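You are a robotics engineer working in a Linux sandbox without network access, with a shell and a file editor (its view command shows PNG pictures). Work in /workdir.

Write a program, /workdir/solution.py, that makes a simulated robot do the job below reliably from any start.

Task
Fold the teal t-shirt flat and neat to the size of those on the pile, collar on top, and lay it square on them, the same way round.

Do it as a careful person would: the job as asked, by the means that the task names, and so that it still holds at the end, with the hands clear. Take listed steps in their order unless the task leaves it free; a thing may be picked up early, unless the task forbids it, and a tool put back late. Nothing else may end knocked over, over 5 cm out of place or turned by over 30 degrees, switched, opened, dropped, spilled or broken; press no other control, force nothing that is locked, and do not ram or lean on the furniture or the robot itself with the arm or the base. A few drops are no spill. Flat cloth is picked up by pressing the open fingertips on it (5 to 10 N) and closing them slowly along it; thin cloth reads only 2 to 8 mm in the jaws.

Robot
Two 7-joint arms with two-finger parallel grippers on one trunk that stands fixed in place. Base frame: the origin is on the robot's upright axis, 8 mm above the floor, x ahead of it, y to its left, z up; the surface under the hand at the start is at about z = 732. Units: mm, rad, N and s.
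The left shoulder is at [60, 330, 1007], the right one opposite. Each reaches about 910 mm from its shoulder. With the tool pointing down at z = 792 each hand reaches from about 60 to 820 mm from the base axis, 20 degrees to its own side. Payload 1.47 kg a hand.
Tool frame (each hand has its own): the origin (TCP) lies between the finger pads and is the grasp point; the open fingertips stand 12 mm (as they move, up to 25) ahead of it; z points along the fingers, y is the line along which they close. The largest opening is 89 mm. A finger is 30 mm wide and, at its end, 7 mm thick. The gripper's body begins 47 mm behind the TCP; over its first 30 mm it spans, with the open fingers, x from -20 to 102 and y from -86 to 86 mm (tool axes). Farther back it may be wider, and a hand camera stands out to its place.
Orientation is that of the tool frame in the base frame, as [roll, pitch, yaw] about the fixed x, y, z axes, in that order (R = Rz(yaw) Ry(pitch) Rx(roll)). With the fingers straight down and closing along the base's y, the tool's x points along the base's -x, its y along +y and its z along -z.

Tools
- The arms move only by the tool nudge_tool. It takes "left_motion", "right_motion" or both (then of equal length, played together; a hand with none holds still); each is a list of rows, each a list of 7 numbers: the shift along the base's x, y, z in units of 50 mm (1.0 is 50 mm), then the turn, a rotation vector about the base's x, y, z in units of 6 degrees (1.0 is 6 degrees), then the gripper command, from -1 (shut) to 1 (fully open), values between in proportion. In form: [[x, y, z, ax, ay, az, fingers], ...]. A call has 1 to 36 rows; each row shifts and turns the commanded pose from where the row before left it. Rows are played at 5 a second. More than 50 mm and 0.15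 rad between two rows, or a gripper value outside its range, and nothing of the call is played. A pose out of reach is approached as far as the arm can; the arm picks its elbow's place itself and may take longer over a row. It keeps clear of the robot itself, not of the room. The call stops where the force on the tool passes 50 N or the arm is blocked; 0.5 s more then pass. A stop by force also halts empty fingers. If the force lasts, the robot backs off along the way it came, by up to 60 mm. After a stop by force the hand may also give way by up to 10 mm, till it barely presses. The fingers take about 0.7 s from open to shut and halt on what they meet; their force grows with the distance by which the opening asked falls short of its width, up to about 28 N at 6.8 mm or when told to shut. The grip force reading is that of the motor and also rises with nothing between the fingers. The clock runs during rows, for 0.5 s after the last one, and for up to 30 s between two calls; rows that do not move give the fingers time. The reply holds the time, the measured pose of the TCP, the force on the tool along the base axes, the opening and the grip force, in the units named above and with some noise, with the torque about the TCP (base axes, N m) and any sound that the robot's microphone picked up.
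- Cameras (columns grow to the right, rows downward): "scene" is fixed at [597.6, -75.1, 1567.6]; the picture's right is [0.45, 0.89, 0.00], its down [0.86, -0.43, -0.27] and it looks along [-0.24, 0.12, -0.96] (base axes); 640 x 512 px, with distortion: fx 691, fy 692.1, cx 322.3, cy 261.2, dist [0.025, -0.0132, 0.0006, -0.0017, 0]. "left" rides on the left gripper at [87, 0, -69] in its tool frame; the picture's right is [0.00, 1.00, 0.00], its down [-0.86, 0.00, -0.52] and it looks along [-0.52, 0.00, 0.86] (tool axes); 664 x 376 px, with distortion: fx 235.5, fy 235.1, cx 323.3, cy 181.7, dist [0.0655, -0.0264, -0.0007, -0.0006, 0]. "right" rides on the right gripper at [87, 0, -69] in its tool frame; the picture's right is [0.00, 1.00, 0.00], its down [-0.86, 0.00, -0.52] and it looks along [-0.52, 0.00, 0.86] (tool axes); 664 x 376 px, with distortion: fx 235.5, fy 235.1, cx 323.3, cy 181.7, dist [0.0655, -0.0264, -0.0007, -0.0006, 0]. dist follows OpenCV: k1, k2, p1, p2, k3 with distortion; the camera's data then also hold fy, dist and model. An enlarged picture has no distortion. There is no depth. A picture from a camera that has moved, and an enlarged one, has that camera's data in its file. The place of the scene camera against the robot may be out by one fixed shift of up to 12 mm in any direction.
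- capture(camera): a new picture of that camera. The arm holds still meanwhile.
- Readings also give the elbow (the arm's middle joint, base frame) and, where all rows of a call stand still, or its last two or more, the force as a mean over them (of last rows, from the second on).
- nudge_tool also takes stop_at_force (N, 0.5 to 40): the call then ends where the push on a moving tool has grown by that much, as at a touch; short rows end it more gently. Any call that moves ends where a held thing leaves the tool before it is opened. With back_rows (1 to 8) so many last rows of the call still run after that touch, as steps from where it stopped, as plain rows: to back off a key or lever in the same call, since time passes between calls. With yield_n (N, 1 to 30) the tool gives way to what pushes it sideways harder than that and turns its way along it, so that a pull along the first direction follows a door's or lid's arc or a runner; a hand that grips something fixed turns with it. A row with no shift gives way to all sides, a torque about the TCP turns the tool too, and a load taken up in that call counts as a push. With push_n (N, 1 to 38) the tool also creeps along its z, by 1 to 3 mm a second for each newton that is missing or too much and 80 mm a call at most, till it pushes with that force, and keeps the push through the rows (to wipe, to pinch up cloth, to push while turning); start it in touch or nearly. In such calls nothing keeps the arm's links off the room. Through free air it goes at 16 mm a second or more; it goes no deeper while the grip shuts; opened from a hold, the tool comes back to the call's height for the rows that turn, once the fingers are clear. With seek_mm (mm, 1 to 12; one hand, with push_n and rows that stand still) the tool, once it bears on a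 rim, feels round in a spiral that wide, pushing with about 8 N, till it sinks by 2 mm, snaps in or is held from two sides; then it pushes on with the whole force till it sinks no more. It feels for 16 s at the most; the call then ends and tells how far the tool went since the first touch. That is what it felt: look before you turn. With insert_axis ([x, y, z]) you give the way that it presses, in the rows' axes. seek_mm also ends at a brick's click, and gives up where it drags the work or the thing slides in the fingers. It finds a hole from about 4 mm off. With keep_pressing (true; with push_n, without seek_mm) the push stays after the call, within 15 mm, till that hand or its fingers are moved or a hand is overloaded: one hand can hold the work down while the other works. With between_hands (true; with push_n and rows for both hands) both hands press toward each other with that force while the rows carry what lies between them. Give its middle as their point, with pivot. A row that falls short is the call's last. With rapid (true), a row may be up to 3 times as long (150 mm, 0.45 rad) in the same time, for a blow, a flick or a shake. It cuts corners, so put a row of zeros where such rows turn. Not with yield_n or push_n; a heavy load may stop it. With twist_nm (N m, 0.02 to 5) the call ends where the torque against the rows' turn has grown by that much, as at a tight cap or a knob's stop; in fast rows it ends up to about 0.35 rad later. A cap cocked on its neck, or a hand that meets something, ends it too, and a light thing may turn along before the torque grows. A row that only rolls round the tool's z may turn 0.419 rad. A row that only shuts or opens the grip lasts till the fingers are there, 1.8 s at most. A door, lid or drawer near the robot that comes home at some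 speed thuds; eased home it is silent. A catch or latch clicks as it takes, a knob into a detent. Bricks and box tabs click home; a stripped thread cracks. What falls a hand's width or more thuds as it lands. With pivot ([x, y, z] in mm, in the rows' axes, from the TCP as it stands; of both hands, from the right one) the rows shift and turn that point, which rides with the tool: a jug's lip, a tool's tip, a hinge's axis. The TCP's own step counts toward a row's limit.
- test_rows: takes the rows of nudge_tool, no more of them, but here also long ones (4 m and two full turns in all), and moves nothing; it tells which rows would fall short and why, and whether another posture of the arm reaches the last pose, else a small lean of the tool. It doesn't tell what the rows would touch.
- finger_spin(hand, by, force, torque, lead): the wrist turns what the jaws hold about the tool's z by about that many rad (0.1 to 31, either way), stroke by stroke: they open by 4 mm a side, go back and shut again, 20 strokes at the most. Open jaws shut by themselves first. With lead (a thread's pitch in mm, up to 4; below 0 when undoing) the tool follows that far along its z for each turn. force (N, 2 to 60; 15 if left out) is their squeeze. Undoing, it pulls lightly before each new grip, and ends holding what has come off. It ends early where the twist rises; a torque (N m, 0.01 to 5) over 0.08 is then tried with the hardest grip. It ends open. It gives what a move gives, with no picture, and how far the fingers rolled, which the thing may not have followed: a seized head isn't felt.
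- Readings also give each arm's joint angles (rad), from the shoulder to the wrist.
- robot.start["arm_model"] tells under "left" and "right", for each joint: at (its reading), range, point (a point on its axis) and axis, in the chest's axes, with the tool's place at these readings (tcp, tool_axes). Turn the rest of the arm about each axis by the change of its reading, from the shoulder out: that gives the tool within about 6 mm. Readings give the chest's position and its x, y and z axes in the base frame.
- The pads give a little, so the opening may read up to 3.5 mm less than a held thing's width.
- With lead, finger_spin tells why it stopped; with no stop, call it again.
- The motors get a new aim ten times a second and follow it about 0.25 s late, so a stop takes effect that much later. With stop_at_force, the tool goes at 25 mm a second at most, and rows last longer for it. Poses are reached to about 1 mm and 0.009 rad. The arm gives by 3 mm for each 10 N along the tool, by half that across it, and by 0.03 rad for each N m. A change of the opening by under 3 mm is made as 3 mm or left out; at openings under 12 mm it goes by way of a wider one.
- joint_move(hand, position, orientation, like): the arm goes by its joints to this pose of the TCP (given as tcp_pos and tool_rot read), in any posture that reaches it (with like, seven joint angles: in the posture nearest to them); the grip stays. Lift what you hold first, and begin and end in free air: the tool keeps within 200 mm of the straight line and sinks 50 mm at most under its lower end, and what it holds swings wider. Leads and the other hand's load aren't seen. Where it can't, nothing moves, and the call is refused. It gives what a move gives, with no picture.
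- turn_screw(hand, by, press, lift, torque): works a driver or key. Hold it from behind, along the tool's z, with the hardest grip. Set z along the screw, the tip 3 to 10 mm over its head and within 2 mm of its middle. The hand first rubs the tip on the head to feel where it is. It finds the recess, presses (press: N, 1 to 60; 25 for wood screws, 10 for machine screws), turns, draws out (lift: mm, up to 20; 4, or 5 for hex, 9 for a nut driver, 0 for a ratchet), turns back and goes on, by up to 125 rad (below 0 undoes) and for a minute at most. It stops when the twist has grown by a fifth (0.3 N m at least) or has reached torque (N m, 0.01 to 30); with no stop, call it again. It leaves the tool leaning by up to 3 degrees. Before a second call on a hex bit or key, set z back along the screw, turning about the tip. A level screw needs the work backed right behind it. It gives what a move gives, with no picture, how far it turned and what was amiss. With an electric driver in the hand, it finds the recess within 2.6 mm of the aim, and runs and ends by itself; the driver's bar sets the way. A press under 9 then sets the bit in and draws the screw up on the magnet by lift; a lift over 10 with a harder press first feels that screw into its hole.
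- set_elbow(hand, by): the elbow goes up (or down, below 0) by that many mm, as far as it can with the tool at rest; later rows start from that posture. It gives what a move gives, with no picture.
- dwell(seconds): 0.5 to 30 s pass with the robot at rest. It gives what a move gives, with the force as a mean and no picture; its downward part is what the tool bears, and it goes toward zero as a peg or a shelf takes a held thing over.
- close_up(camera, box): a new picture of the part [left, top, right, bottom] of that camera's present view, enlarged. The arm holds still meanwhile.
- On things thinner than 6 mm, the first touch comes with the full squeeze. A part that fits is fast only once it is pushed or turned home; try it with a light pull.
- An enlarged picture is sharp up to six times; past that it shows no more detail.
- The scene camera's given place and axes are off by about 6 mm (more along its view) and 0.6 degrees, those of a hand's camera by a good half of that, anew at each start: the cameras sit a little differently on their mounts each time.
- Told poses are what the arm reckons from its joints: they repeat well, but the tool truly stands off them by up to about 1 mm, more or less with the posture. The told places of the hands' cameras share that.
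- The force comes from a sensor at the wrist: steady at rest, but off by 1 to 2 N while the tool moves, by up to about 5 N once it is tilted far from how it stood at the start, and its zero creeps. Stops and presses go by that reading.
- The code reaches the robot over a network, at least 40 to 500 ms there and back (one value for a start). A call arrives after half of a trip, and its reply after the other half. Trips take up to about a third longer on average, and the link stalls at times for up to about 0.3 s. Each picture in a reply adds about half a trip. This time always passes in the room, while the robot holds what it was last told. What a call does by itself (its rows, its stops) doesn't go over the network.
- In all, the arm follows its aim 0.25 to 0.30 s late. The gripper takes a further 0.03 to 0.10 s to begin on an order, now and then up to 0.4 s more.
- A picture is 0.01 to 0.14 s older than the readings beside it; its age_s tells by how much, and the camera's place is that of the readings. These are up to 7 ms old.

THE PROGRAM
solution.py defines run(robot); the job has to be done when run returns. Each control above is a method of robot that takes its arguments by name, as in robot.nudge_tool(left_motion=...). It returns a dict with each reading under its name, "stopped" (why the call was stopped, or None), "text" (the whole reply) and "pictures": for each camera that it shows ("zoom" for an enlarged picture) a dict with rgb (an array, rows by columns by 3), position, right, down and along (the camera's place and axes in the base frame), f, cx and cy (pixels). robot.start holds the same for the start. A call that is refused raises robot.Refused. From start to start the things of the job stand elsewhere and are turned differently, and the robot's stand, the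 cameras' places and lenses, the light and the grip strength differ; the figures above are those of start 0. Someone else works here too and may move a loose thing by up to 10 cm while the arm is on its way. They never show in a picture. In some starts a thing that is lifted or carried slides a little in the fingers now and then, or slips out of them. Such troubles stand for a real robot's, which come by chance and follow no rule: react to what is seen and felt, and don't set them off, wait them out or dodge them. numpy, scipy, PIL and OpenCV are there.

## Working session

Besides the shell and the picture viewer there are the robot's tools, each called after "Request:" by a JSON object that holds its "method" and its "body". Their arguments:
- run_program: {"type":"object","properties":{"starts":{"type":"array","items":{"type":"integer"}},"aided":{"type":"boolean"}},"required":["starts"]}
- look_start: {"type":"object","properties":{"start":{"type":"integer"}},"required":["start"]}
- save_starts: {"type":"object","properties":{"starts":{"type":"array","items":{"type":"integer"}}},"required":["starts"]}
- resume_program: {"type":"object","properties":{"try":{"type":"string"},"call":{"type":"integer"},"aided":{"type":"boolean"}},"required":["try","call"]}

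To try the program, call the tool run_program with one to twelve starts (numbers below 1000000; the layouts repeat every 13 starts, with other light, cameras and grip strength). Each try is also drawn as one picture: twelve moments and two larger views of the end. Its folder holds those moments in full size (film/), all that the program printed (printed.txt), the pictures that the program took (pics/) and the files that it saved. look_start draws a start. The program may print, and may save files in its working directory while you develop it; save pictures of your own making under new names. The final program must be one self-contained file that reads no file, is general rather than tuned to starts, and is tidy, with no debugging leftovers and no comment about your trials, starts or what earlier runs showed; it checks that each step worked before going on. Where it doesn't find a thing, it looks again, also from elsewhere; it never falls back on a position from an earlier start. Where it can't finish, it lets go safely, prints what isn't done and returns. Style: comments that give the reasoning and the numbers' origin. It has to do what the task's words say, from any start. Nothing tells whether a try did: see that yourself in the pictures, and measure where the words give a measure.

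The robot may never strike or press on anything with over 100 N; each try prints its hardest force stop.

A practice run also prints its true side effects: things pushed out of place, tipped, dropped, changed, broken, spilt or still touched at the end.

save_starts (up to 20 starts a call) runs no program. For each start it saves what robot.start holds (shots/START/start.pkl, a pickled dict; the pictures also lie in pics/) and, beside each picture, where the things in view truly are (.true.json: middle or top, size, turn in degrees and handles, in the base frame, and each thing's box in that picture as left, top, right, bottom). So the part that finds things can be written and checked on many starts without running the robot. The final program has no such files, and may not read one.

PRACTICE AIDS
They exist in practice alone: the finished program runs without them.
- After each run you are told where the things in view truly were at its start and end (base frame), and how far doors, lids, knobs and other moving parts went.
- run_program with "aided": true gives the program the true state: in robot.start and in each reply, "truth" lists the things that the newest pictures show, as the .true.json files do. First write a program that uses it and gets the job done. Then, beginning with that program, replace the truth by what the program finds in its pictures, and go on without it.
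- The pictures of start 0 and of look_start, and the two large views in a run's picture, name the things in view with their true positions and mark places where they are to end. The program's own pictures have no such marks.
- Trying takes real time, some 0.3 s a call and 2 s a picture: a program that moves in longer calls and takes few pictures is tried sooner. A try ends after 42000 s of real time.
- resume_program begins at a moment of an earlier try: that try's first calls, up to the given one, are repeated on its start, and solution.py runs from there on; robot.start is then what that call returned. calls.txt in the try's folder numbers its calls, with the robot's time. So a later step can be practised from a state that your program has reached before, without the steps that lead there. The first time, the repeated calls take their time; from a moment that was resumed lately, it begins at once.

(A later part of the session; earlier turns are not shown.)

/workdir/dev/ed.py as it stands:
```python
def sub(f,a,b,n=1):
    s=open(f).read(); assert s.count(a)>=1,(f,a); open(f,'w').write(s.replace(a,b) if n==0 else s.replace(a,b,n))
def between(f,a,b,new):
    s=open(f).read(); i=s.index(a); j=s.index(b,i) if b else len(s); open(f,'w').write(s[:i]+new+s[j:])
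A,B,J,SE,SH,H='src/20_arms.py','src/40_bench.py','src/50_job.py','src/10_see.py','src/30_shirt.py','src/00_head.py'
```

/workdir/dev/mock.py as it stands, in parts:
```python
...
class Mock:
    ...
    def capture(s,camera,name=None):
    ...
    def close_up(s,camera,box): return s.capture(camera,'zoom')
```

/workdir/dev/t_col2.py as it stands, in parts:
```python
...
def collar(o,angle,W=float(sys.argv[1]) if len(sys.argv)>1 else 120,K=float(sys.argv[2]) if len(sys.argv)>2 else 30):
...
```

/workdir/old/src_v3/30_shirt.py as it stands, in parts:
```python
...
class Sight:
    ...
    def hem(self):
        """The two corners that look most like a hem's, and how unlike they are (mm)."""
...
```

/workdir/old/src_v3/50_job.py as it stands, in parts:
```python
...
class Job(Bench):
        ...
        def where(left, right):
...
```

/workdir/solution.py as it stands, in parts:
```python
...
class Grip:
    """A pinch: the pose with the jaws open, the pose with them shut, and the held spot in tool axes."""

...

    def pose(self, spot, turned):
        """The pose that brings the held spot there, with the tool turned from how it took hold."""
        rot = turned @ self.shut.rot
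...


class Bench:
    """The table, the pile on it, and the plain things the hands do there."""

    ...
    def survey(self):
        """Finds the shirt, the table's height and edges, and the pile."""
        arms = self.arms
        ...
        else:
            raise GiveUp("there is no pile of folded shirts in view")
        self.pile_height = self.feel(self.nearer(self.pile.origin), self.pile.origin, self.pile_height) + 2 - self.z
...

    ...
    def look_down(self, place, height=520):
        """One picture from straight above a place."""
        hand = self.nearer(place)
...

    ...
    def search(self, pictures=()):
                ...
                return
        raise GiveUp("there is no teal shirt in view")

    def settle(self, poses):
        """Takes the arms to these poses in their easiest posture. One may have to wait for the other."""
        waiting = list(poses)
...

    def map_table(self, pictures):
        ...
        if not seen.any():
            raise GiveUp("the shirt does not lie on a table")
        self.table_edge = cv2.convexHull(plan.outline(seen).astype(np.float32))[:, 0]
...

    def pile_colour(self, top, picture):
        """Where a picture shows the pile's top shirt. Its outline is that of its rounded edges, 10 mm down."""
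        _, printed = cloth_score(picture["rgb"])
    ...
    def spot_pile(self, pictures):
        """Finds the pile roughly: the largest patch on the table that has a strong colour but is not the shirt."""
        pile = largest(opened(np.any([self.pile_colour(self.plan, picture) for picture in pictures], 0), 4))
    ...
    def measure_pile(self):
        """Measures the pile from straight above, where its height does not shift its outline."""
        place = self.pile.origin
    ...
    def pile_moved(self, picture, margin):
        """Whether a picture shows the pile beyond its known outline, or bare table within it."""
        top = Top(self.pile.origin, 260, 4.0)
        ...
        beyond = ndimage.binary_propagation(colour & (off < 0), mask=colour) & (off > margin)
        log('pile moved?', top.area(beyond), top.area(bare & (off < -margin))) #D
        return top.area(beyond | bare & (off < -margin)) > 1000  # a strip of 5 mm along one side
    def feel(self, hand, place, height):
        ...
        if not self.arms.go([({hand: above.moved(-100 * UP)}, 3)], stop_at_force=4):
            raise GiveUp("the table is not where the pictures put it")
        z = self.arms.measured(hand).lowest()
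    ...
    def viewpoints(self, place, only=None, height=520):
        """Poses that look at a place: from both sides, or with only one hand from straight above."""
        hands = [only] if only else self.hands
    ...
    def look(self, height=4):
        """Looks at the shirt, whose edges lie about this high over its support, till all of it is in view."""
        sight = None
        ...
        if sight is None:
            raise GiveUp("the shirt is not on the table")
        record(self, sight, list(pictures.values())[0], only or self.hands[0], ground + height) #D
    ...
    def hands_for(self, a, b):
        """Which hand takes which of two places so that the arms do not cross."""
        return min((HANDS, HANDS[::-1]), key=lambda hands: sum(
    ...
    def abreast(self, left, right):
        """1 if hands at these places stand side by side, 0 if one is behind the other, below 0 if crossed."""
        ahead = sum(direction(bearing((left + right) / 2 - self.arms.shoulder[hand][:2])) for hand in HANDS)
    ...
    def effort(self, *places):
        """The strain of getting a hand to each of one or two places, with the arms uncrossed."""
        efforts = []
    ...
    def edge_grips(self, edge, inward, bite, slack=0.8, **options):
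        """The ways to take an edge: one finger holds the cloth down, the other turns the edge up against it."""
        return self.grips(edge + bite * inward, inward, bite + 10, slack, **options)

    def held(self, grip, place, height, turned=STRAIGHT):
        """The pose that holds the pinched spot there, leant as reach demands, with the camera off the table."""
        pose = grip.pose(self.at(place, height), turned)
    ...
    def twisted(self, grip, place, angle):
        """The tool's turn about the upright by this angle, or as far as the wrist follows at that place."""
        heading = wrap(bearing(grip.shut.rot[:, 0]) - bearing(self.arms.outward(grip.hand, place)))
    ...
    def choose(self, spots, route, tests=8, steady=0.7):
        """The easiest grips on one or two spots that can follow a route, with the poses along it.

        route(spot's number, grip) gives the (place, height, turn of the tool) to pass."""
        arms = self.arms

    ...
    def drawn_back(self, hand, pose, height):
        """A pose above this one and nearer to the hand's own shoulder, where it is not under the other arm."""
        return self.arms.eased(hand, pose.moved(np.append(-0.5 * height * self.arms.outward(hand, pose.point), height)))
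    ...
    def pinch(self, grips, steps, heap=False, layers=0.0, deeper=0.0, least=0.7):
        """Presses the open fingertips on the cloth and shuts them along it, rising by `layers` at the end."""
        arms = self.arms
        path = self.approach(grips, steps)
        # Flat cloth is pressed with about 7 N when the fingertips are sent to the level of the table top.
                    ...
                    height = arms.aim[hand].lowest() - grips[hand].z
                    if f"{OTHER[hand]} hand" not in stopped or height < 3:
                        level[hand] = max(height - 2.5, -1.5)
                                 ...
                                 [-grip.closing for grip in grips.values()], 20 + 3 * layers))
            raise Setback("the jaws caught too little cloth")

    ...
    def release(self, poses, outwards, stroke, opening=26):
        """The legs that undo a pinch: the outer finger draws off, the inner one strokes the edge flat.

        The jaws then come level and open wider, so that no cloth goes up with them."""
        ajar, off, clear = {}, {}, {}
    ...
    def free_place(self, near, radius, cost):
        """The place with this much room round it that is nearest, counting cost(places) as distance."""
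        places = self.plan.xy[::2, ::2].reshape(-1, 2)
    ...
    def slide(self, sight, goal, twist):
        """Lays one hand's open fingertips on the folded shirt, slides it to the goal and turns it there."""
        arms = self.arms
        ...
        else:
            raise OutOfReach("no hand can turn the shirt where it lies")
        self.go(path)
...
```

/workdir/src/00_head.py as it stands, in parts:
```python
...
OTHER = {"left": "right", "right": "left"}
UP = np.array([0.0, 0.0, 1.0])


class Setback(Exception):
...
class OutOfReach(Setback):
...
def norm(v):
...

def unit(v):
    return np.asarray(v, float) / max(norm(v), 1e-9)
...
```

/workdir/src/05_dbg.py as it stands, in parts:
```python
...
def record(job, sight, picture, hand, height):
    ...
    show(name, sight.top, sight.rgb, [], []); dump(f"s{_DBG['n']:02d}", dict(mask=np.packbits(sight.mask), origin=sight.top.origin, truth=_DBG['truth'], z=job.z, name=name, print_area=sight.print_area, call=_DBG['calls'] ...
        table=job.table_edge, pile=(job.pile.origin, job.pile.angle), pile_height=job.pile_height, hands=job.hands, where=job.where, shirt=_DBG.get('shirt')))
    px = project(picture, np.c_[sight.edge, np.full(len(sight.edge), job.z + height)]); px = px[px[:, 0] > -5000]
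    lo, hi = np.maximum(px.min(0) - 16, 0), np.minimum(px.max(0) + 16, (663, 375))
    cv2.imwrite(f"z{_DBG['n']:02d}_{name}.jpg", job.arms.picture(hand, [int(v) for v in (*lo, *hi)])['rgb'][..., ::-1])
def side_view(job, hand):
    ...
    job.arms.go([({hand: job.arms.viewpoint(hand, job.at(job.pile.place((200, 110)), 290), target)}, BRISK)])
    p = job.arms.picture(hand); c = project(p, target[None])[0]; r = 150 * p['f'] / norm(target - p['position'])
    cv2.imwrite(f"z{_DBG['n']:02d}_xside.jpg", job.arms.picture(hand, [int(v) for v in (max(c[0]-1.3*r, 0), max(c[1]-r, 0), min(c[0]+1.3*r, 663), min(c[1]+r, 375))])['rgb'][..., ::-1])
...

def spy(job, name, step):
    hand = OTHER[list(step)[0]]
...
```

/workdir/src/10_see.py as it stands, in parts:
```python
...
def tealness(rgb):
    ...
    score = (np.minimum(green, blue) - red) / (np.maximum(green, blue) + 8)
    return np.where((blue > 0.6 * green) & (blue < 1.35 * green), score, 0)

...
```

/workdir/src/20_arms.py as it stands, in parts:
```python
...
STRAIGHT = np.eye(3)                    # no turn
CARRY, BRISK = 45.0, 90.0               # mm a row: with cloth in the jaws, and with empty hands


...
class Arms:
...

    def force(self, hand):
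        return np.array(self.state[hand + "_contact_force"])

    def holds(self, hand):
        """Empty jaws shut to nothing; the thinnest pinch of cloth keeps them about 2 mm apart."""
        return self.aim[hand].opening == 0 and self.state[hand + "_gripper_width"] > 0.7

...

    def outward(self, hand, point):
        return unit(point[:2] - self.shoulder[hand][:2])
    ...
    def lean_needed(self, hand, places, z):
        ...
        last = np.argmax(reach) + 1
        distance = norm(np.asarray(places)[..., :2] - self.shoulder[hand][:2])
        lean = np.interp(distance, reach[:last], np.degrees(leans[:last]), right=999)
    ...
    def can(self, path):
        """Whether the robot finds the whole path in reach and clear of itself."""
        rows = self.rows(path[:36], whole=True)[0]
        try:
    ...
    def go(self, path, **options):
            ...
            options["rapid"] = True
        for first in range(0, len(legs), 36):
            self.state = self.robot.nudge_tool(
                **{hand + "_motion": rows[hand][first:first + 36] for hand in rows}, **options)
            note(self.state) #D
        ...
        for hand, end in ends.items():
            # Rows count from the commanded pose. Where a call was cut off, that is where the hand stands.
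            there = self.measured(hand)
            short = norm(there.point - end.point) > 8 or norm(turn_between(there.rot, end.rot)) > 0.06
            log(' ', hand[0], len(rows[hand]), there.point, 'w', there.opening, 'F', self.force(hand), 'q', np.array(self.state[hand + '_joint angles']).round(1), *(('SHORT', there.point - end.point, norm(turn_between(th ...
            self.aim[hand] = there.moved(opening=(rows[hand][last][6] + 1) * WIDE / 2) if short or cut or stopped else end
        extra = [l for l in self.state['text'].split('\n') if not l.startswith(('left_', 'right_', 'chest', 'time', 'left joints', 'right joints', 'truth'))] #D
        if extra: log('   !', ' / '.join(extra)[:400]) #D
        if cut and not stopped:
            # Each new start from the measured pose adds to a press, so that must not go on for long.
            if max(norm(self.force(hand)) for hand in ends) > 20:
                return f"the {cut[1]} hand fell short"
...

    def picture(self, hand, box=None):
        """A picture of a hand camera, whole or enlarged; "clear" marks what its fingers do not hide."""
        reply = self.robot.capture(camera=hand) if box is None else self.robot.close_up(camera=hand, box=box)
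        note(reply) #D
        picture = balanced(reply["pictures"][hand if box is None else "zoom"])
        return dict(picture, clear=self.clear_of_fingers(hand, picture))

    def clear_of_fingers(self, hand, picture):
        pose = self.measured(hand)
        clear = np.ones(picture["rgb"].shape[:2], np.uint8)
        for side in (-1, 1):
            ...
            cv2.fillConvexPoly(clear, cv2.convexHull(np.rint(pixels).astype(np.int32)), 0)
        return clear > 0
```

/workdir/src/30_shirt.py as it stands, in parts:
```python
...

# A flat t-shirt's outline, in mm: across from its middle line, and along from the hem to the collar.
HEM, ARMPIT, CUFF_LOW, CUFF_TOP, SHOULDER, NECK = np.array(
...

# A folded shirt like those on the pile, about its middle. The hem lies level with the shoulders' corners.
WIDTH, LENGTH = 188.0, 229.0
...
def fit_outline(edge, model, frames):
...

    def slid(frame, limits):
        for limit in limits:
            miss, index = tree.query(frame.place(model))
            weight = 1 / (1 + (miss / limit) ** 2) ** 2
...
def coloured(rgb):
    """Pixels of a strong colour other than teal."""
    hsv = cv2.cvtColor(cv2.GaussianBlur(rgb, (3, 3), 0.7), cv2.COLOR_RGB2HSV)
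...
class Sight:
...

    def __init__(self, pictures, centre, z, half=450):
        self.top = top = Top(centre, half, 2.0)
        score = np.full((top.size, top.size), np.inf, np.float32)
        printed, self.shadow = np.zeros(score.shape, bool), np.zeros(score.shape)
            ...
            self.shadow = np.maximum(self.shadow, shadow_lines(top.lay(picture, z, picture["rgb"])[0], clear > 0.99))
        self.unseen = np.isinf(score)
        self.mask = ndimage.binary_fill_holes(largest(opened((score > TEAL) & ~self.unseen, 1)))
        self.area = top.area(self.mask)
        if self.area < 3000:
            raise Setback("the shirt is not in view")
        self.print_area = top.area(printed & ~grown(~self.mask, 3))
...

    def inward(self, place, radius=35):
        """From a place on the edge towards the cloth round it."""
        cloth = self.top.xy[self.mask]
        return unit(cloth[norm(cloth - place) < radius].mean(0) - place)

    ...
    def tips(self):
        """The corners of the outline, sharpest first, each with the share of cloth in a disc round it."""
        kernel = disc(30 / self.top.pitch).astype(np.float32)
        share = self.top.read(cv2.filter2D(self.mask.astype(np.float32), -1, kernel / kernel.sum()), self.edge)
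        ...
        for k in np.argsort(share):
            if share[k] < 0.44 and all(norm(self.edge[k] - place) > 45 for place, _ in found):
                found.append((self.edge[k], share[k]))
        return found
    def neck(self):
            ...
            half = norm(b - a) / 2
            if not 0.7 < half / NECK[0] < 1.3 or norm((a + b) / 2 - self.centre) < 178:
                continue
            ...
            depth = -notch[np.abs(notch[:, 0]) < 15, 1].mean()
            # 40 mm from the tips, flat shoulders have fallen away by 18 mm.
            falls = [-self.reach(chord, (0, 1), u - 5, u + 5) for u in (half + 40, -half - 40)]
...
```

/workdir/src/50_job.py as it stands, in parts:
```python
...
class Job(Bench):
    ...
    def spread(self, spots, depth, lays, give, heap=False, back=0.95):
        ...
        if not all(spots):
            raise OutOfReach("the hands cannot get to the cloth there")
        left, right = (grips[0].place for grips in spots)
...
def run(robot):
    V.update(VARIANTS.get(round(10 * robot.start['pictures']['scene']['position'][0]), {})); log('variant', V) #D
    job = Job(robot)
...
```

View /workdir/runs/033_start210/v01_table.jpg

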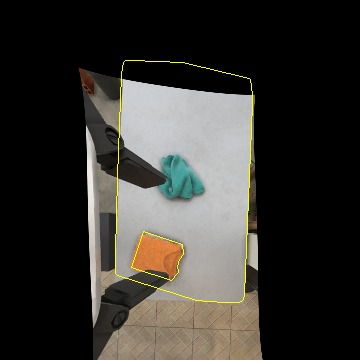

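```bash
cd /workdir && mkdir -p old/src_v10 && cp src/*.py old/src_v10/ && python3 - <<'P'
import sys; sys.path.insert(0,'dev')
from ed import *
s=open(H).read()
open(H,'w').write('''"""Folds the teal t-shirt and lays it on the pile of folded ones.

1. Survey: the cameras find the shirt, the table's edges and the pile, and a hand feels how high these are.
2. Spread: both hands lift the shirt by two corners and trail it out, till its neck shows. Hung by its
   shoulders, it is then laid flat and face down.
3. Fold: the two sides go in, then the collar end goes over onto the hem.
4. Stack: the folded shirt is turned like the pile, carried onto it and patted down.

Each step is checked in new pictures. One that failed is repeated, or else the shirt is spread out anew.

Lengths are in mm and angles in rad. A place is (x, y) in the base frame; a height counts from the table top.
"""
'''+s)
sub(SH,'''        """The corners of the outline, sharpest first, each with the share of cloth in a disc round it."""
''','''        """The corners of the outline, sharpest first."""
        # On a straight edge cloth fills half of a disc round a place; at a corner of 160 degrees, 44 %.
''')
sub(SH,'''for place, _ in found):
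                found.append((self.edge[k], share[k]))''','''for place in found):
                found.append(self.edge[k])''')
sub(SH,"self.unseen","unseen",0)
sub(SH,"def __init__(self, pictures, centre, z, half=450):\n        self.top = top = Top(centre, half, 2.0)\n",
 "def __init__(self, pictures, centre, z):\n        self.top = top = Top(centre, 450, 2.0)  # a hand camera's pixel covers 2 mm from half a metre\n")
sub(SH,"        if self.area < 3000:\n","        if self.area < FOLDED_AREA / 13:  # no heap is as small as that\n")
sub(SH,"self.whole = (grown(self.mask, 2) & unseen).sum() < 15","self.whole = (grown(self.mask, 2) & unseen).sum() < 15  # at most 15 mm of its edge are hidden")
sub(SH,'''    def inward(self, place, radius=35):
        """From a place on the edge towards the cloth round it."""
        cloth = self.top.xy[self.mask]
        return unit(cloth[norm(cloth - place) < radius].mean(0) - place)''','''    def inward(self, place):
        """From a place on the edge towards the cloth that a pinch there would gather."""
        cloth = self.top.xy[self.mask]
        return unit(cloth[norm(cloth - place) < 35].mean(0) - place)''')
sub(SH,'''            if not 0.7 < half / NECK[0] < 1.3 or''','''            # The neck lies about 210 mm from the cloth's centre, the armpits' notches nearer.
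            if not 0.7 < half / NECK[0] < 1.3 or''')
sub(SH,"            # 40 mm from the tips, flat shoulders have fallen away by 18 mm.","            # The notch is 13 mm deep, and 40 mm from the tips flat shoulders have fallen away by 18 mm.")
sub(SH,"# A flat t-shirt's outline, in mm: across from its middle line, and along from the hem to the collar.",
 "# The cut of this t-shirt, measured lying flat: across from its middle line, and along from the hem to the collar.")
sub(SH,"# A folded shirt like those on the pile, about its middle. The hem lies level with the shoulders' corners.",
 "# A folded shirt, as measured on the pile, about its middle. The hem lies level with the shoulders' corners.")
sub(SH,'''    def slid(frame, limits):
        for limit in limits:
''','''    def slid(frame, limits):
        for limit in limits:  # points that miss by more than this hardly count: their cloth is tucked away
''')
sub(SH,'''    """Pixels of a strong colour other than teal."""''','''    """Pixels of a strong colour (over 40 % saturation, and not in deep shade) other than teal."""''')
sub(SE,'''    return np.where((blue > 0.6 * green) & (blue < 1.35 * green), score, 0)''','''    return np.where((blue > 0.6 * green) & (blue < 1.35 * green), score, 0)  # neither plain green nor plain blue''')
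sub(A,'''    def picture(self, hand, box=None):
        """A picture of a hand camera, whole or enlarged; "clear" marks what its fingers do not hide."""
        reply = self.robot.capture(camera=hand) if box is None else self.robot.close_up(camera=hand, box=box)
        note(reply) #D
        picture = balanced(reply["pictures"][hand if box is None else "zoom"])
        return dict(picture, clear=self.clear_of_fingers(hand, picture))

    def clear_of_fingers(self, hand, picture):
        pose = self.measured(hand)
''','''    def picture(self, hand):
        note({}) #D
        return self.prepared(hand, self.robot.capture(camera=hand)["pictures"][hand])

    def prepared(self, hand, picture):
        """A hand camera's picture without its colour cast; "clear" marks what the fingers do not hide."""
        pose = self.measured(hand)
''')
sub(A,"        return clear > 0\n","        return dict(balanced(picture), clear=clear > 0)\n")
sub(A,'''CARRY, BRISK = 45.0, 90.0               # mm a row: with cloth in the jaws, and with empty hands
''','''CARRY, BRISK = 45.0, 90.0               # mm a row: with cloth in the jaws (plain rows), and with empty hands (rapid)
MOST_ROWS = 36                          # in one call
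EMPTY = 0.7                             # empty jaws shut to less than this; one layer of the cloth reads 0.8
''')
sub(A,'''        """Empty jaws shut to nothing; the thinnest pinch of cloth keeps them about 2 mm apart."""
        return self.aim[hand].opening == 0 and self.state[hand + "_gripper_width"] > 0.7''','''        return self.aim[hand].opening == 0 and self.state[hand + "_gripper_width"] > EMPTY''')
sub(A,"path[:36]","path[:MOST_ROWS]"); sub(A,"len(legs), 36)","len(legs), MOST_ROWS)"); sub(A,"first + 36","first + MOST_ROWS",0)
sub(A,'''            self.aim[hand] = there.moved(opening=(rows[hand][last][6] + 1) * WIDE / 2) if short or cut or stopped else end
''','''            jaws = (rows[hand][last][6] + 1) * WIDE / 2
            self.aim[hand] = there.moved(opening=jaws) if short or cut or stopped else end
''')
sub(A,'''            # Rows count from the commanded pose. Where a call was cut off, that is where the hand stands.
''','''            # Rows count from the commanded pose. Where a call was cut off, or the hand is farther from its
            # aim than the arm gives under a press, that is where the hand stands.
''')
sub(A,'''            # Each new start from the measured pose adds to a press, so that must not go on for long.
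''','''            # Going on from the measured pose adds to a press each time, so it ends at three times a pinch's force.
''')
sub(A,'''    def force(self, hand):
        return np.array(self.state[hand + "_contact_force"])

''','')
sub(A,"max(norm(self.force(hand)) for hand in ends) > 20",'max(norm(self.state[hand + "_contact_force"]) for hand in ends) > 20')
sub(A,"self.force(hand)","np.array(self.state[hand + '_contact_force'])",0)
D='src/05_dbg.py'
s=open(D).read(); s=s[:s.index('def spy(')]
s=s.replace('job.arms.picture(hand, [','zoom(job, hand, [').replace('hands=job.hands','hands=HANDS')
s+='''def zoom(job, hand, box):
    note({}); return balanced(job.robot.close_up(camera=hand, box=box)['pictures']['zoom'])


'''
open(D,'w').write(s)
P
cat > src/40_bench.py <<'P'
# ------------------------------------------------------------------ the bench

EYE_HEIGHT = 520.0   # from here a hand camera shows the whole flat shirt clear of its fingers
LEAST_PIXELS = 1500  # half of the heaped shirt, seen from 0.7 m


class Grip:
    """A pinch: the pose with the jaws open, the pose with them shut, and the held spot in tool axes."""

    def __init__(self, hand, start, shut, closing, spot, strain):
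        self.hand, self.start, self.shut, self.closing, self.strain = hand, start, shut, closing, strain
        self.place, self.z = spot[:2], spot[2]
        self.spot = (spot - shut.point) @ shut.rot

    def pose(self, spot, turned):
        """The pose that brings the held spot there, with the tool turned from how it took hold."""
        rot = turned @ self.shut.rot
        return Pose(spot - rot @ self.spot, rot, 0)


class Bench:
    """The table, the pile on it, and the plain things the hands do there."""

    def __init__(self, robot):
        self.robot = robot
        self.arms = Arms(robot)
        self.z = 750.0           # the usual height of a table, till it is seen and felt
        self.pile_height = 42.0  # likewise for a pile of two shirts
        self.where = None        # the shirt's last known place
        self.pile = None         # the frame of the pile's top shirt
        self.plan = None         # the grid for these two maps of distances:
        self.table_map = self.pile_map = None

    def at(self, place, height):
        return np.array([place[0], place[1], self.z + height])

    def on_table(self, places):
        """How far places lie within the table's edge."""
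        return self.plan.read(self.table_map, places)

    def off_pile(self, places):
        """How far places lie outside the pile's top shirt."""
        return self.plan.read(self.pile_map, places)

    def room(self, places):
        """Distance from the table's edge or the pile, whose lower shirts stick out a little."""
        return np.minimum(self.on_table(places), self.off_pile(places) - 20)

    def ground(self, place):
        return self.pile_height if self.off_pile(place) < 0 else 0

    def free_place(self, near, radius, cost):
        """The place with this much room round it that is nearest, counting cost(places) as distance."""
        places = self.plan.xy[::2, ::2].reshape(-1, 2)
        return places[np.argmin(norm(places - near) + 10 * lack(self.room(places), radius) + cost(places))]

    def go(self, path):
        stopped = self.arms.go(path)
        if stopped:
            raise Setback(stopped)

    # Finding things

    def survey(self):
        """Finds the shirt, the table's height and edges, and the pile."""
        arms, first = self.arms, self.robot.start["pictures"]
        pictures = [arms.prepared(hand, first[hand]) for hand in HANDS]
        self.search(pictures + [balanced(first["scene"])])
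        # Leant out, a hand gets 870 mm from its shoulder, and the shirt can be dragged 220 mm towards the table's edge.
        if arms.distance(OTHER[arms.nearer(self.where)], self.where) > 870 + 220:
            raise GiveUp("only one hand reaches the shirt, and spreading it out takes two")
        self.settle(self.viewpoints(self.where))
        near = [arms.picture(hand) for hand in HANDS]
        # Two sight lines to the heap give a first height, close enough to start feeling for the table.
        heap = meeting_point([p["position"] for p in near], [rays(p, middle_pixel(shirt_pixels(p)))[0] for p in near])
        log('heap', heap) #D
        self.where, self.z = heap[:2], heap[2]
        self.map_table(pictures + near)
        self.spot_pile(near)
        self.feel_table(Sight(near, self.where, self.z))
        for aside in (0, -300, 300):
            if aside:
                near.append(self.look_down(self.where + aside * leftward(unit(self.where))))
            self.map_table(pictures + near)
            if self.spot_pile(near) and self.measure_pile():
                break
        else:
            raise GiveUp("there is no pile of folded shirts in view")
        # The middle of a folded shirt lies 2 mm lower than its collar and folds.
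        self.pile_height = self.feel(arms.nearer(self.pile.origin), self.pile.origin, self.pile_height) + 2 - self.z
        show('table', self.plan, self.plan.lay(near[-1], self.z, near[-1]['rgb'])[0], [self.table_edge, self.pile.place(FOLDED)]) #D

    def look_down(self, place, height=EYE_HEIGHT):
        """One picture from straight above a place."""
        hand = self.arms.nearer(place)
        self.arms.go([(self.viewpoints(place, hand, height), BRISK)])
        return self.arms.picture(hand)

    def search(self, pictures=()):
        """Finds the shirt roughly: in these pictures, or else by looking all round the robot at arm's length."""
        around = (self.look_down(620 * direction(angle)) for angle in np.radians((0, -45, -90, -20, 20, 45, 90)))
        for picture in itertools.chain(sorted(pictures, key=lambda p: -shirt_pixels(p).sum()), around):
            pixels = shirt_pixels(picture)
            if pixels.sum() > LEAST_PIXELS:
                self.where = on_plane(picture, middle_pixel(pixels), self.z)[0]
                return
        raise GiveUp("there is no teal shirt in view")

    def settle(self, poses):
        """Takes the arms to these poses in their easiest posture. One may have to wait for the other."""
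        waiting = list(poses)
        for hand in 2 * waiting:
            if hand in waiting:
                with contextlib.suppress(self.robot.Refused):
                    self.arms.swing_to(hand, poses[hand])
                    waiting.remove(hand)
        if waiting:
            self.arms.go([(poses, BRISK)])

    def map_table(self, pictures):
        self.plan = plan = Top(self.where, 900, 5.0)
        seen = np.zeros((plan.size, plan.size), bool)
        for picture in pictures:
            shirt = shirt_pixels(picture)
            if shirt.sum() > LEAST_PIXELS:
                patch = grown(table_pixels(picture["rgb"], shirt, picture["clear"]), 3)  # blur ate the rim
                seen |= plan.lay(picture, self.z, patch.astype(np.float32))[0] > 0.5
        if not seen.any():
            raise GiveUp("the shirt does not lie on a table")
        edge = cv2.convexHull(plan.outline(seen).astype(np.float32))[:, 0]
        self.table_edge = edge #D
        self.table_map, self.pile_map = plan.depth(plan.fill(edge)), np.full(seen.shape, NEVER)

    def pile_colour(self, top, picture):
        """Where a picture shows the pile's top shirt. Its outline is that of its rounded edges, 10 mm down."""
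        _, printed = cloth_score(picture["rgb"])
        colour = coloured(picture["rgb"]) & ~grown(printed, 3) & picture["clear"]
        laid = top.lay(picture, self.z + self.pile_height - 10, colour.astype(np.float32))[0]
        return (laid > 0.5) & (self.on_table(top.xy) > -30)

    def spot_pile(self, pictures):
        """Finds the pile roughly: the largest patch on the table that has a strong colour but is not the shirt."""
        pile = largest(opened(np.any([self.pile_colour(self.plan, picture) for picture in pictures], 0), 4))
        if pile.any():
            self.pile, self.pile_map = Frame(self.plan.point(middle_pixel(pile)), 0), -self.plan.depth(pile)
        return pile.any()

    def measure_pile(self):
        """Measures the pile from straight above, where its height does not shift its outline."""
        place = self.pile.origin
        for height in (380, EYE_HEIGHT, 380, 450):  # close up first; from higher if part of it is out of view
            top = Top(place, 320, 2.0)
            mask = self.pile_colour(top, self.look_down(place, height))
            mask &= grown(largest(opened(mask, 12)), 12)
            if not mask.any():
                continue
            edge = top.outline(mask)
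            pile, miss = fit_folded(edge, np.radians(cv2.minAreaRect(np.float32(edge))[2] + np.arange(0, 360, 90)))
            place = pile.origin
            log('pile', pile.origin, np.degrees(wrap(pile.angle)), miss, np.ptp(pile.own(top.outline(mask)), axis=0), _DBG.get('pile')) #D
            if miss < 2 * top.pitch and 0.75 < top.area(mask) / FOLDED_AREA < 1.15:
                self.pile, self.pile_map = pile, -self.plan.depth(self.plan.fill(pile.place(FOLDED)))
                return True
        return False

    def pile_moved(self, picture, margin):
        """Whether a picture shows the pile beyond its known outline, or bare table within it."""
        top = Top(self.pile.origin, 260, 4.0)
        colour = opened(self.pile_colour(top, picture), 3)
        # What is dark is a hand, and hides the pile as the shirt does.
        shown = picture["clear"] & ~grown(cloth_score(picture["rgb"])[0] > TEAL, 6) & (picture["rgb"].min(2) > 90)
        bare = ~colour & (top.lay(picture, self.z + self.pile_height - 10, shown.astype(np.float32))[0] > 0.99)
        off = self.off_pile(top.xy)
        beyond = ndimage.binary_propagation(colour & (off < 0), mask=colour) & (off > margin)
        log('pile moved?', top.area(beyond), top.area(bare & (off < -margin))) #D
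        return top.area(beyond | bare & (off < -margin)) > 1000  # a strip of 5 mm along one side

    def feel(self, hand, place, height):
        """Touches what the pictures put at this height, to within 40 mm; returns its true z."""
        arms = self.arms
        above = arms.eased(hand, Pose(self.at(place, height + 40), tool(bearing(arms.outward(hand, place))), 18))
        high = arms.eased(hand, above.moved(100 * UP))
        self.go([({hand: high}, BRISK), ({hand: above}, 30)])
        if not arms.go([({hand: above.moved(-100 * UP)}, 3)], stop_at_force=4):  # twice the sensor's error
            raise GiveUp("the table is not where the pictures put it")
        z = arms.measured(hand).lowest()
        log('felt', self.z + height, z) #D
        self.go([({hand: high}, CARRY)])
        return z

    def feel_table(self, sight):
        """Finds the table's height by touching a place near the hand where it stands upright and meets nothing else."""
        places = self.plan.xy[::4, ::4].reshape(-1, 2)
        room = np.minimum(self.room(places), cKDTree(sight.top.xy[sight.mask][::7]).query(places)[0])
        cost = (norm(places - self.arms.aim["left"].point[:2]) + 50 * self.arms.lean_needed("left", places, self.z)
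                + 20 * lack(room, 130))
        self.z = self.feel("left", places[np.argmin(cost)], 0)
        self.arms.floor = self.z + 110  # a wrist's radius, and room for the pile under it

    def aside(self, busy, places):
        """The pose, by hand, that keeps an idle hand 350 mm to the side while the busy ones work at these places."""
        poses = {}
        for hand in set(HANDS) - set(busy):
            home = self.arms.shoulder[hand][1]
            out = max(np.max(np.sign(home) * np.asarray(places)[:, 1]) + 350, abs(home))
            point = self.at((420, np.sign(home) * out), 400)
            poses[hand] = self.arms.eased(hand, Pose(point, tool(bearing(self.arms.outward(hand, point)), 0.3), WIDE))
        return poses

    def viewpoints(self, place, only=None, height=EYE_HEIGHT):
        """Poses that look at a place: from both sides, or with only one hand from straight above."""
        hands = [only] if only else HANDS
        views = self.aside(hands, [place])
        for hand in hands:
            eye = place if only else place + (-40, 200 if hand == "left" else -200)
            views[hand] = self.arms.viewpoint(hand, self.at(eye, height), self.at(place, 0))
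        return views

    def look(self, height=8):
        """Looks at the shirt, whose edges lie about this high over its support, till all of it is in view."""
        arms, sight = self.arms, None
        for _ in range(3):
            # On the pile it is seen just as the pile was measured, so that the camera's errors cancel.
            ground = self.ground(self.where)
            only = arms.nearer(self.pile.origin) if ground else None
            views = self.viewpoints(self.where, only)
            if any(norm(arms.aim[hand].point - pose.point) > 50 for hand, pose in views.items()):
                arms.go([(views, BRISK)])
            self.settle({hand: pose for hand, pose in views.items() if arms.cramped(hand)})
            pictures = {hand: arms.picture(hand) for hand in ([only] if only else HANDS)}
            try:
                sight = Sight(pictures.values(), self.where, self.z + ground + height)
            except Setback:
                self.search()
                continue
            self.where = sight.centre
            if sight.whole and self.ground(self.where) == ground:
                break
        if sight is None:
            raise GiveUp("the shirt is not on the table")
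        record(self, sight, list(pictures.values())[0], only or 'left', ground + height) #D
        if not ground and self.pile_moved(pictures[arms.nearer(self.pile.origin)], 30):
            self.measure_pile()
        return sight

    # What is easy for the hands. Costs count in degrees of the tool's lean: 100 is awkward, 200 hardly possible.

    def hands_for(self, a, b):
        """Which hand takes which of two places so that the arms do not cross."""
        return min((HANDS, HANDS[::-1]), key=lambda hands: sum(map(self.arms.distance, hands, (a, b))))

    def abreast(self, left, right):
        """1 if hands at these places stand side by side, 0 if one is behind the other, below 0 if crossed."""
        ahead = sum(direction(bearing((left + right) / 2 - self.arms.shoulder[hand][:2])) for hand in HANDS)
        return np.sin(bearing(left - right) - bearing(ahead))

    def strain(self, hand, places):
        """The cost of a pinch at these places. Past 34 degrees only a finger's corner bites, so it soars there."""
        lean = self.arms.lean_needed(hand, places, self.z)
        return lean + np.clip(6 * (lean - 34), 0, 300) + lack(self.arms.distance(hand, places), 300) / 2

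    def effort(self, *places):
        """The strain of getting a hand to each of one or two places, with the arms uncrossed."""
        efforts = []
        for hands in itertools.permutations(HANDS, len(places)):
            at = dict(zip(hands, places))
            crossed = len(at) == 2 and self.abreast(at["left"], at["right"]) < -0.6
            efforts.append(NEVER * crossed + sum(self.strain(hand, place) for hand, place in at.items()))
        return np.min(efforts, 0, initial=2 * NEVER)

    # Taking hold and letting go

    def grips(self, place, across, opening, slack, sweep=True, rake=0.0, hands=HANDS):
        """The ways to pinch at place, shutting along `across` or up to slack off it.

        With sweep, one finger stays at the place and the other comes to it, moving along `across`;
        rake lifts the first of them, for thick cloth. Far places need a lean. The tool leans only
        about its closing line, so that both fingertips still meet the table."""
        found = []
        for hand in hands:
            if self.on_table(place) < 5 or self.arms.lean_needed(hand, place, self.z) == NEVER:
                continue
            outward, spot = bearing(self.arms.outward(hand, place)), self.at(place, self.ground(place))
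            own = []
            for flip, off in itertools.product((0, np.pi), np.linspace(-slack, slack, 7)):
                heading = wrap(bearing(leftward(across)) + flip + off - outward)
                if abs(heading) > WRIST_TURN:
                    continue
                closing = direction(bearing(across) + off)
                # Leant farther, the camera (one way) or the gripper's body (the other) would near the table.
                for lean in np.radians(np.arange(-18, 49, 6)):
                    rot = swing(closing, rake) @ tool(outward + heading, lean)
                    # A leaning finger touches with its rear corner, so that is what goes to the place.
                    ahead = 0.7 * FINGER_HALF * np.clip(lean / 0.35, -1, 1) * direction(outward + heading)
                    shut = Pose(self.at(place + ahead, 0), rot, 0).resting(spot[2])
                    travel = sweep * opening / 2 * rot[:, 1] * np.sign(rot[:2, 1] @ closing)
                    start = shut.moved(-travel, opening).resting(spot[2])
                    if self.arms.reaches(hand, start) and (spot[2] > self.z or self.clear_of_pile(start)):
                        own.append(Grip(hand, start, shut, closing, spot, abs(lean) + abs(off) + abs(heading) / 20))
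            found += sorted(own, key=lambda grip: grip.strain)[:24]
        return found

    def edge_grips(self, edge, inward, bite, slack, **options):
        """The ways to take an edge: one finger holds the cloth down, the other turns the edge up against it.

        That one sets out 10 mm beyond the edge, which allows for the cameras' errors."""
        return self.grips(edge + bite * inward, inward, bite + 10, slack, **options)

    def heap_grips(self, corner, inward, bite, **options):
        """The ways to take a crumpled corner: between both fingers, at almost any angle."""
        return self.grips(corner + bite * inward, leftward(inward), 50, 1.35, sweep=False, **options)

    def clear_of_pile(self, pose):
        fingers = np.array([(x, y * (pose.opening / 2 + thick), z) for x in (-FINGER_HALF, FINGER_HALF)
                            for y in (-1, 1) for thick, z in ((7, 0), (20, -self.pile_height))])
        # The shirts under the top one may stick out by 15 mm.
        return self.off_pile(pose.point[:2] + fingers @ pose.rot[:2].T).min() > 16

    def held(self, grip, place, height, turned=STRAIGHT):
        """The pose that holds the pinched spot there, leant as reach demands, with the camera off the table."""
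        pose = grip.pose(self.at(place, height), turned)
        dip = np.arcsin(-pose.rot[2, 0]) - 0.4  # tipped by 0.4 rad towards its camera, the body is 25 mm up
        if dip > 0:
            pose.rot = swing(unit(pose.rot[:2, 0]), dip) @ pose.rot
        pose = grip.pose(self.at(place, height), self.arms.eased(grip.hand, pose).rot @ grip.shut.rot.T)
        ground = self.ground(place)
        return pose.resting(max(pose.lowest(), self.z + np.clip(height, ground, ground + 12)))

    def twisted(self, grip, place, angle):
        """The tool's turn about the upright by this angle, or as far as the wrist follows at that place."""
        heading = wrap(bearing(grip.shut.rot[:, 0]) - bearing(self.arms.outward(grip.hand, place)))
        return turn(UP, np.clip(heading + angle, -WRIST_TURN, WRIST_TURN) - heading)

    def choose(self, spots, route, tests=8, steady=0.7):
        """The easiest grips on one or two spots that can follow a route, with the poses along it.

        route(spot's number, grip) gives the (place, height, turn of the tool) to pass; steady weighs
        a lean on the way against one in taking hold."""
        arms = self.arms

        def able(number, grips):
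            for grip in grips:
                steps = route(number, grip)
                poses = [self.held(grip, *step) for step in steps]
                if all(arms.stretch(grip.hand, pose) < arms.span + 8 for pose in poses):
                    leant = max(norm(turn_between(turned @ grip.shut.rot, pose.rot))
                                for (_, _, turned), pose in zip(steps, poses))
                    yield grip.strain + steady * leant + (arms.stretch(grip.hand, grip.shut) / 900) ** 2, grip, poses

        choices = []
        for choice in itertools.product(*itertools.starmap(able, enumerate(spots))):
            costs, grips, poses = zip(*choice)
            gap = np.inf
            if len(grips) == 2:
                gap = 0 if grips[0].hand == grips[1].hand else min(a.gap(b) for a, b in zip(*poses))
            if gap > HAND_GAP:
                steps = [{grip.hand: pose for grip, pose in zip(grips, step)} for step in zip(*poses)]
                choices.append((sum(costs) + 3 / gap, {grip.hand: grip for grip in grips}, steps))
        refused = []
        for _, grips, steps in sorted(choices, key=lambda choice: choice[0]):
            # When the same hands have failed at the same spots again and again, the others get their turn.
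            if refused.count(list(grips)) >= tests:
                continue
            path = self.approach(grips, steps) + [({hand: grip.start for hand, grip in grips.items()}, CARRY)]
            path += [(step, CARRY) for step in steps]
            if arms.hands_clear(path + self.rise(steps[-1])):
                if arms.can(path):
                    log('grips', _, [(h, int(np.degrees(bearing(g.shut.rot[:, 0]))), int(np.degrees(np.arcsin(np.clip(g.shut.rot[2, 0], -1, 1)))), int(np.degrees(np.arccos(np.clip(-steps[-1][h].rot[2, 2], -1, 1))))) for h, g in grips.items()]) #D
                    return grips, steps
                refused.append(list(grips))
        log('no way', [len(s) for s in spots], len(choices), len(refused)) #D
        raise OutOfReach("the hands cannot get to the cloth there")

    def drawn_back(self, hand, pose, height):
        """A pose above this one and nearer to the hand's own shoulder, where it is not under the other arm."""
        return self.arms.eased(hand, pose.moved(np.append(-0.5 * height * self.arms.outward(hand, pose.point), height)))

    def approach(self, grips, steps):
        """The path that brings the open jaws over any heap to just above the cloth, and an idle hand out of the way."""
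        high = {hand: self.drawn_back(hand, grip.start, 85) for hand, grip in grips.items()}
        high.update(self.aside(grips, [self.where] + [pose.point[:2] for step in steps for pose in step.values()]))
        return [(high, BRISK), ({hand: grip.start.moved(24 * UP) for hand, grip in grips.items()}, 40)]

    def pinch(self, grips, steps, heap=False, layers=0.0, deeper=0.0, least=EMPTY):
        """Presses the open fingertips on the cloth and shuts them along it, rising by `layers` at the end.

        The cloth must then keep the jaws `least` apart."""
        arms = self.arms
        path = self.approach(grips, steps)
        # The arm gives 0.3 mm for each N, so flat cloth gets 5 to 8 N when the fingertips are sent 1.2 mm under
        # the table top. A leaning tool gives more; a folded shirt is thicker and needs less.
        level = {hand: (-0.5 if layers else -1.2 - min(2 * norm(grip.shut.rot[:2, 2]), 0.8)) - deeper
                 for hand, grip in grips.items()}

        def pressed(hands):
            return {hand: grips[hand].start.moved(level[hand] * UP) for hand in hands}

        if heap:  # its thickness is unknown and has to be felt
            self.go(path)
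            path, feeling = [], list(grips)
            while feeling and (stopped := arms.go([(pressed(feeling), 5)], stop_at_force=5)):
                for hand in list(feeling):
                    height = arms.aim[hand].lowest() - grips[hand].z
                    if f"{OTHER[hand]} hand" not in stopped or height < 3:
                        level[hand] = max(height - 2.5, -1.5)
                        feeling.remove(hand)
        path.append((pressed(grips), 8.2))
        for share in (0.25, 0.5, 0.75, 1, 1):
            rise = layers * max(2 * share - 1, 0)
            path.append(({hand: grip.start.towards(grip.shut, share).resting(grip.z + level[hand] + rise)
                          for hand, grip in grips.items()}, 20))
        self.go(path)
        if min(arms.measured(hand).opening for hand in grips) < least:
            self.go(self.release({hand: arms.aim[hand].moved(5 * UP) for hand in grips},
                                 [-grip.closing for grip in grips.values()], 20 + 3 * layers))
            raise Setback("the jaws caught too little cloth")

    def check_hold(self, hands):
        for hand in hands:
            if not self.arms.holds(hand):
                raise Setback(f"the {hand} hand has lost the cloth")

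    def release(self, poses, outwards, stroke, opening=26):
        """The legs that undo a pinch: the outer finger draws off, the inner one strokes the edge flat.

        The jaws then come level and open wider, so that no cloth goes up with them."""
        ajar, off, clear = {}, {}, {}
        for (hand, pose), outward in zip(poses.items(), outwards):
            closing = pose.rot[:, 1] * np.sign(pose.rot[:2, 1] @ outward)
            level = swing(unit(closing[:2]), -np.arcsin(closing[2])) @ pose.rot
            for leg, way, rot, jaws, rise in ((ajar, 0, pose.rot, opening, 0), (off, stroke, pose.rot, 44, 0),
                                              (clear, stroke + 12, level, 60, 14)):
                for share in np.linspace(1, 0, 11):  # beside the pile the stroke is cut short
                    point = pose.point + share * (jaws / 2 * closing + np.append(way * outward, 0))
                    leg[hand] = self.arms.eased(hand, Pose(point, rot, jaws)).resting(pose.lowest() + rise)
                    if pose.lowest() > self.z + self.pile_height or self.clear_of_pile(leg[hand]):
                        break
        return [(ajar, 12), (off, 14), (clear, 22)] + self.rise(clear)

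    def rise(self, poses):
        """The legs from the cloth back to where the hands see it."""
        above = {hand: self.arms.eased(hand, pose.moved(45 * UP)) for hand, pose in poses.items()}
        back = {hand: self.drawn_back(hand, pose, 60) for hand, pose in above.items()}
        return [(above, 26), (back, BRISK), (self.viewpoints(self.where), BRISK)]

    def slide(self, sight, goal, twist):
        """Lays one hand's open fingertips on the folded shirt, slides it to the goal and turns it there."""
        arms = self.arms
        options = []
        for hand, by in itertools.product(HANDS, (twist, twist - np.sign(twist) * 2 * np.pi)):
            first = bearing(arms.outward(hand, goal)) - by / 2
            places = np.linspace(sight.centre, goal, 3)[[0, 1, 2, 2, 2, 2, 2]]
            poses = [Pose(self.at(place, 0), tool(first + by * share), WIDE)
                     for place, share in zip(places, (0, 0, 0, 0.25, 0.5, 0.75, 1))]
            options.append((abs(by) + max(arms.stretch(hand, pose) for pose in poses) / 100, hand, poses))
        for _, hand, poses in sorted(options, key=lambda option: option[0]):
            path = [({hand: poses[0].resting(self.z + 140), **self.aside([hand], [sight.centre, goal])}, BRISK),
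                    ({hand: poses[0].resting(self.z + 30)}, 35)]
            if arms.can(path + [({hand: pose.resting(self.z + 8)}, 20) for pose in poses]):
                break
        else:
            raise OutOfReach("no hand can turn the shirt where it lies")
        self.go(path)
        # The pads grip cloth far better than the table does, so a light touch takes all of it along.
        arms.go([({hand: poses[0].resting(self.z + 1)}, 4)], stop_at_force=3.5)
        level = arms.aim[hand].lowest()
        self.where = goal
        log('spin', hand, sight.centre, goal, level - self.z) #D
        self.go([({hand: pose.resting(level)}, 20) for pose in poses[1:]] + self.rise({hand: poses[-1].resting(level)}))
        _DBG['name'] = 'spun' #D

    def let_go(self):
        """Sets down what hangs from the hands, on free table in easy reach, opens them and takes them up."""
        arms, now = self.arms, dict(self.arms.aim)
        holding = [hand for hand in HANDS if arms.holds(hand) and now[hand].point[2] > self.z + 130]
        if holding:
            middle = np.mean([now[hand].point[:2] for hand in holding], 0)
            self.where = self.free_place(middle, CUFF_TOP[0], lambda places: 10 * sum(
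                arms.lean_needed(hand, places + offset, self.z)
                for hand in HANDS for offset in (0, now[hand].point[:2] - middle)))
            over = {hand: arms.eased(hand, pose.moved(np.append(self.where - middle, 0))) for hand, pose in now.items()}
            down = {hand: arms.eased(hand, over[hand].resting(self.z + 70)) for hand in holding}  # a heap's height
            arms.go([(over, CARRY), (down, 35)])
        ajar = {hand: pose.moved(3 * UP, max(pose.opening, 35)) for hand, pose in arms.aim.items()}
        above = {hand: self.drawn_back(hand, pose, lack(pose.point[2], self.z + 180)) for hand, pose in ajar.items()}
        arms.go([(ajar, 25), (above, 35)])

    def recover(self):
        """After a setback: lets go, and goes back to look at the shirt with the arms in their easiest posture."""
        self.let_go()
        views = self.viewpoints(self.where)
        self.arms.go([(views, BRISK)])
        self.settle(views)


P
python3 - <<'P'
import sys; sys.path.insert(0,'dev')
from ed import *
sub(H,'''UP = np.array([0.0, 0.0, 1.0])
''','''UP = np.array([0.0, 0.0, 1.0])
NEVER = 999.0  # a lean, cost or distance beyond all real ones
''')
sub(H,'''def unit(v):''','''def lack(value, wanted):
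    return np.maximum(wanted - value, 0)


def unit(v):''')
sub(A,'''    def outward(self, hand, point):''','''    def distance(self, hand, places):
        return norm(places - self.shoulder[hand][:2])

    def nearer(self, place):
        return min(HANDS, key=lambda hand: self.distance(hand, place))

    def outward(self, hand, point):''')
sub(A,"distance = norm(np.asarray(places)[..., :2] - self.shoulder[hand][:2])","distance = self.distance(hand, places)")
sub(A,"999","NEVER",0)
P
```

```text
(no output)
```

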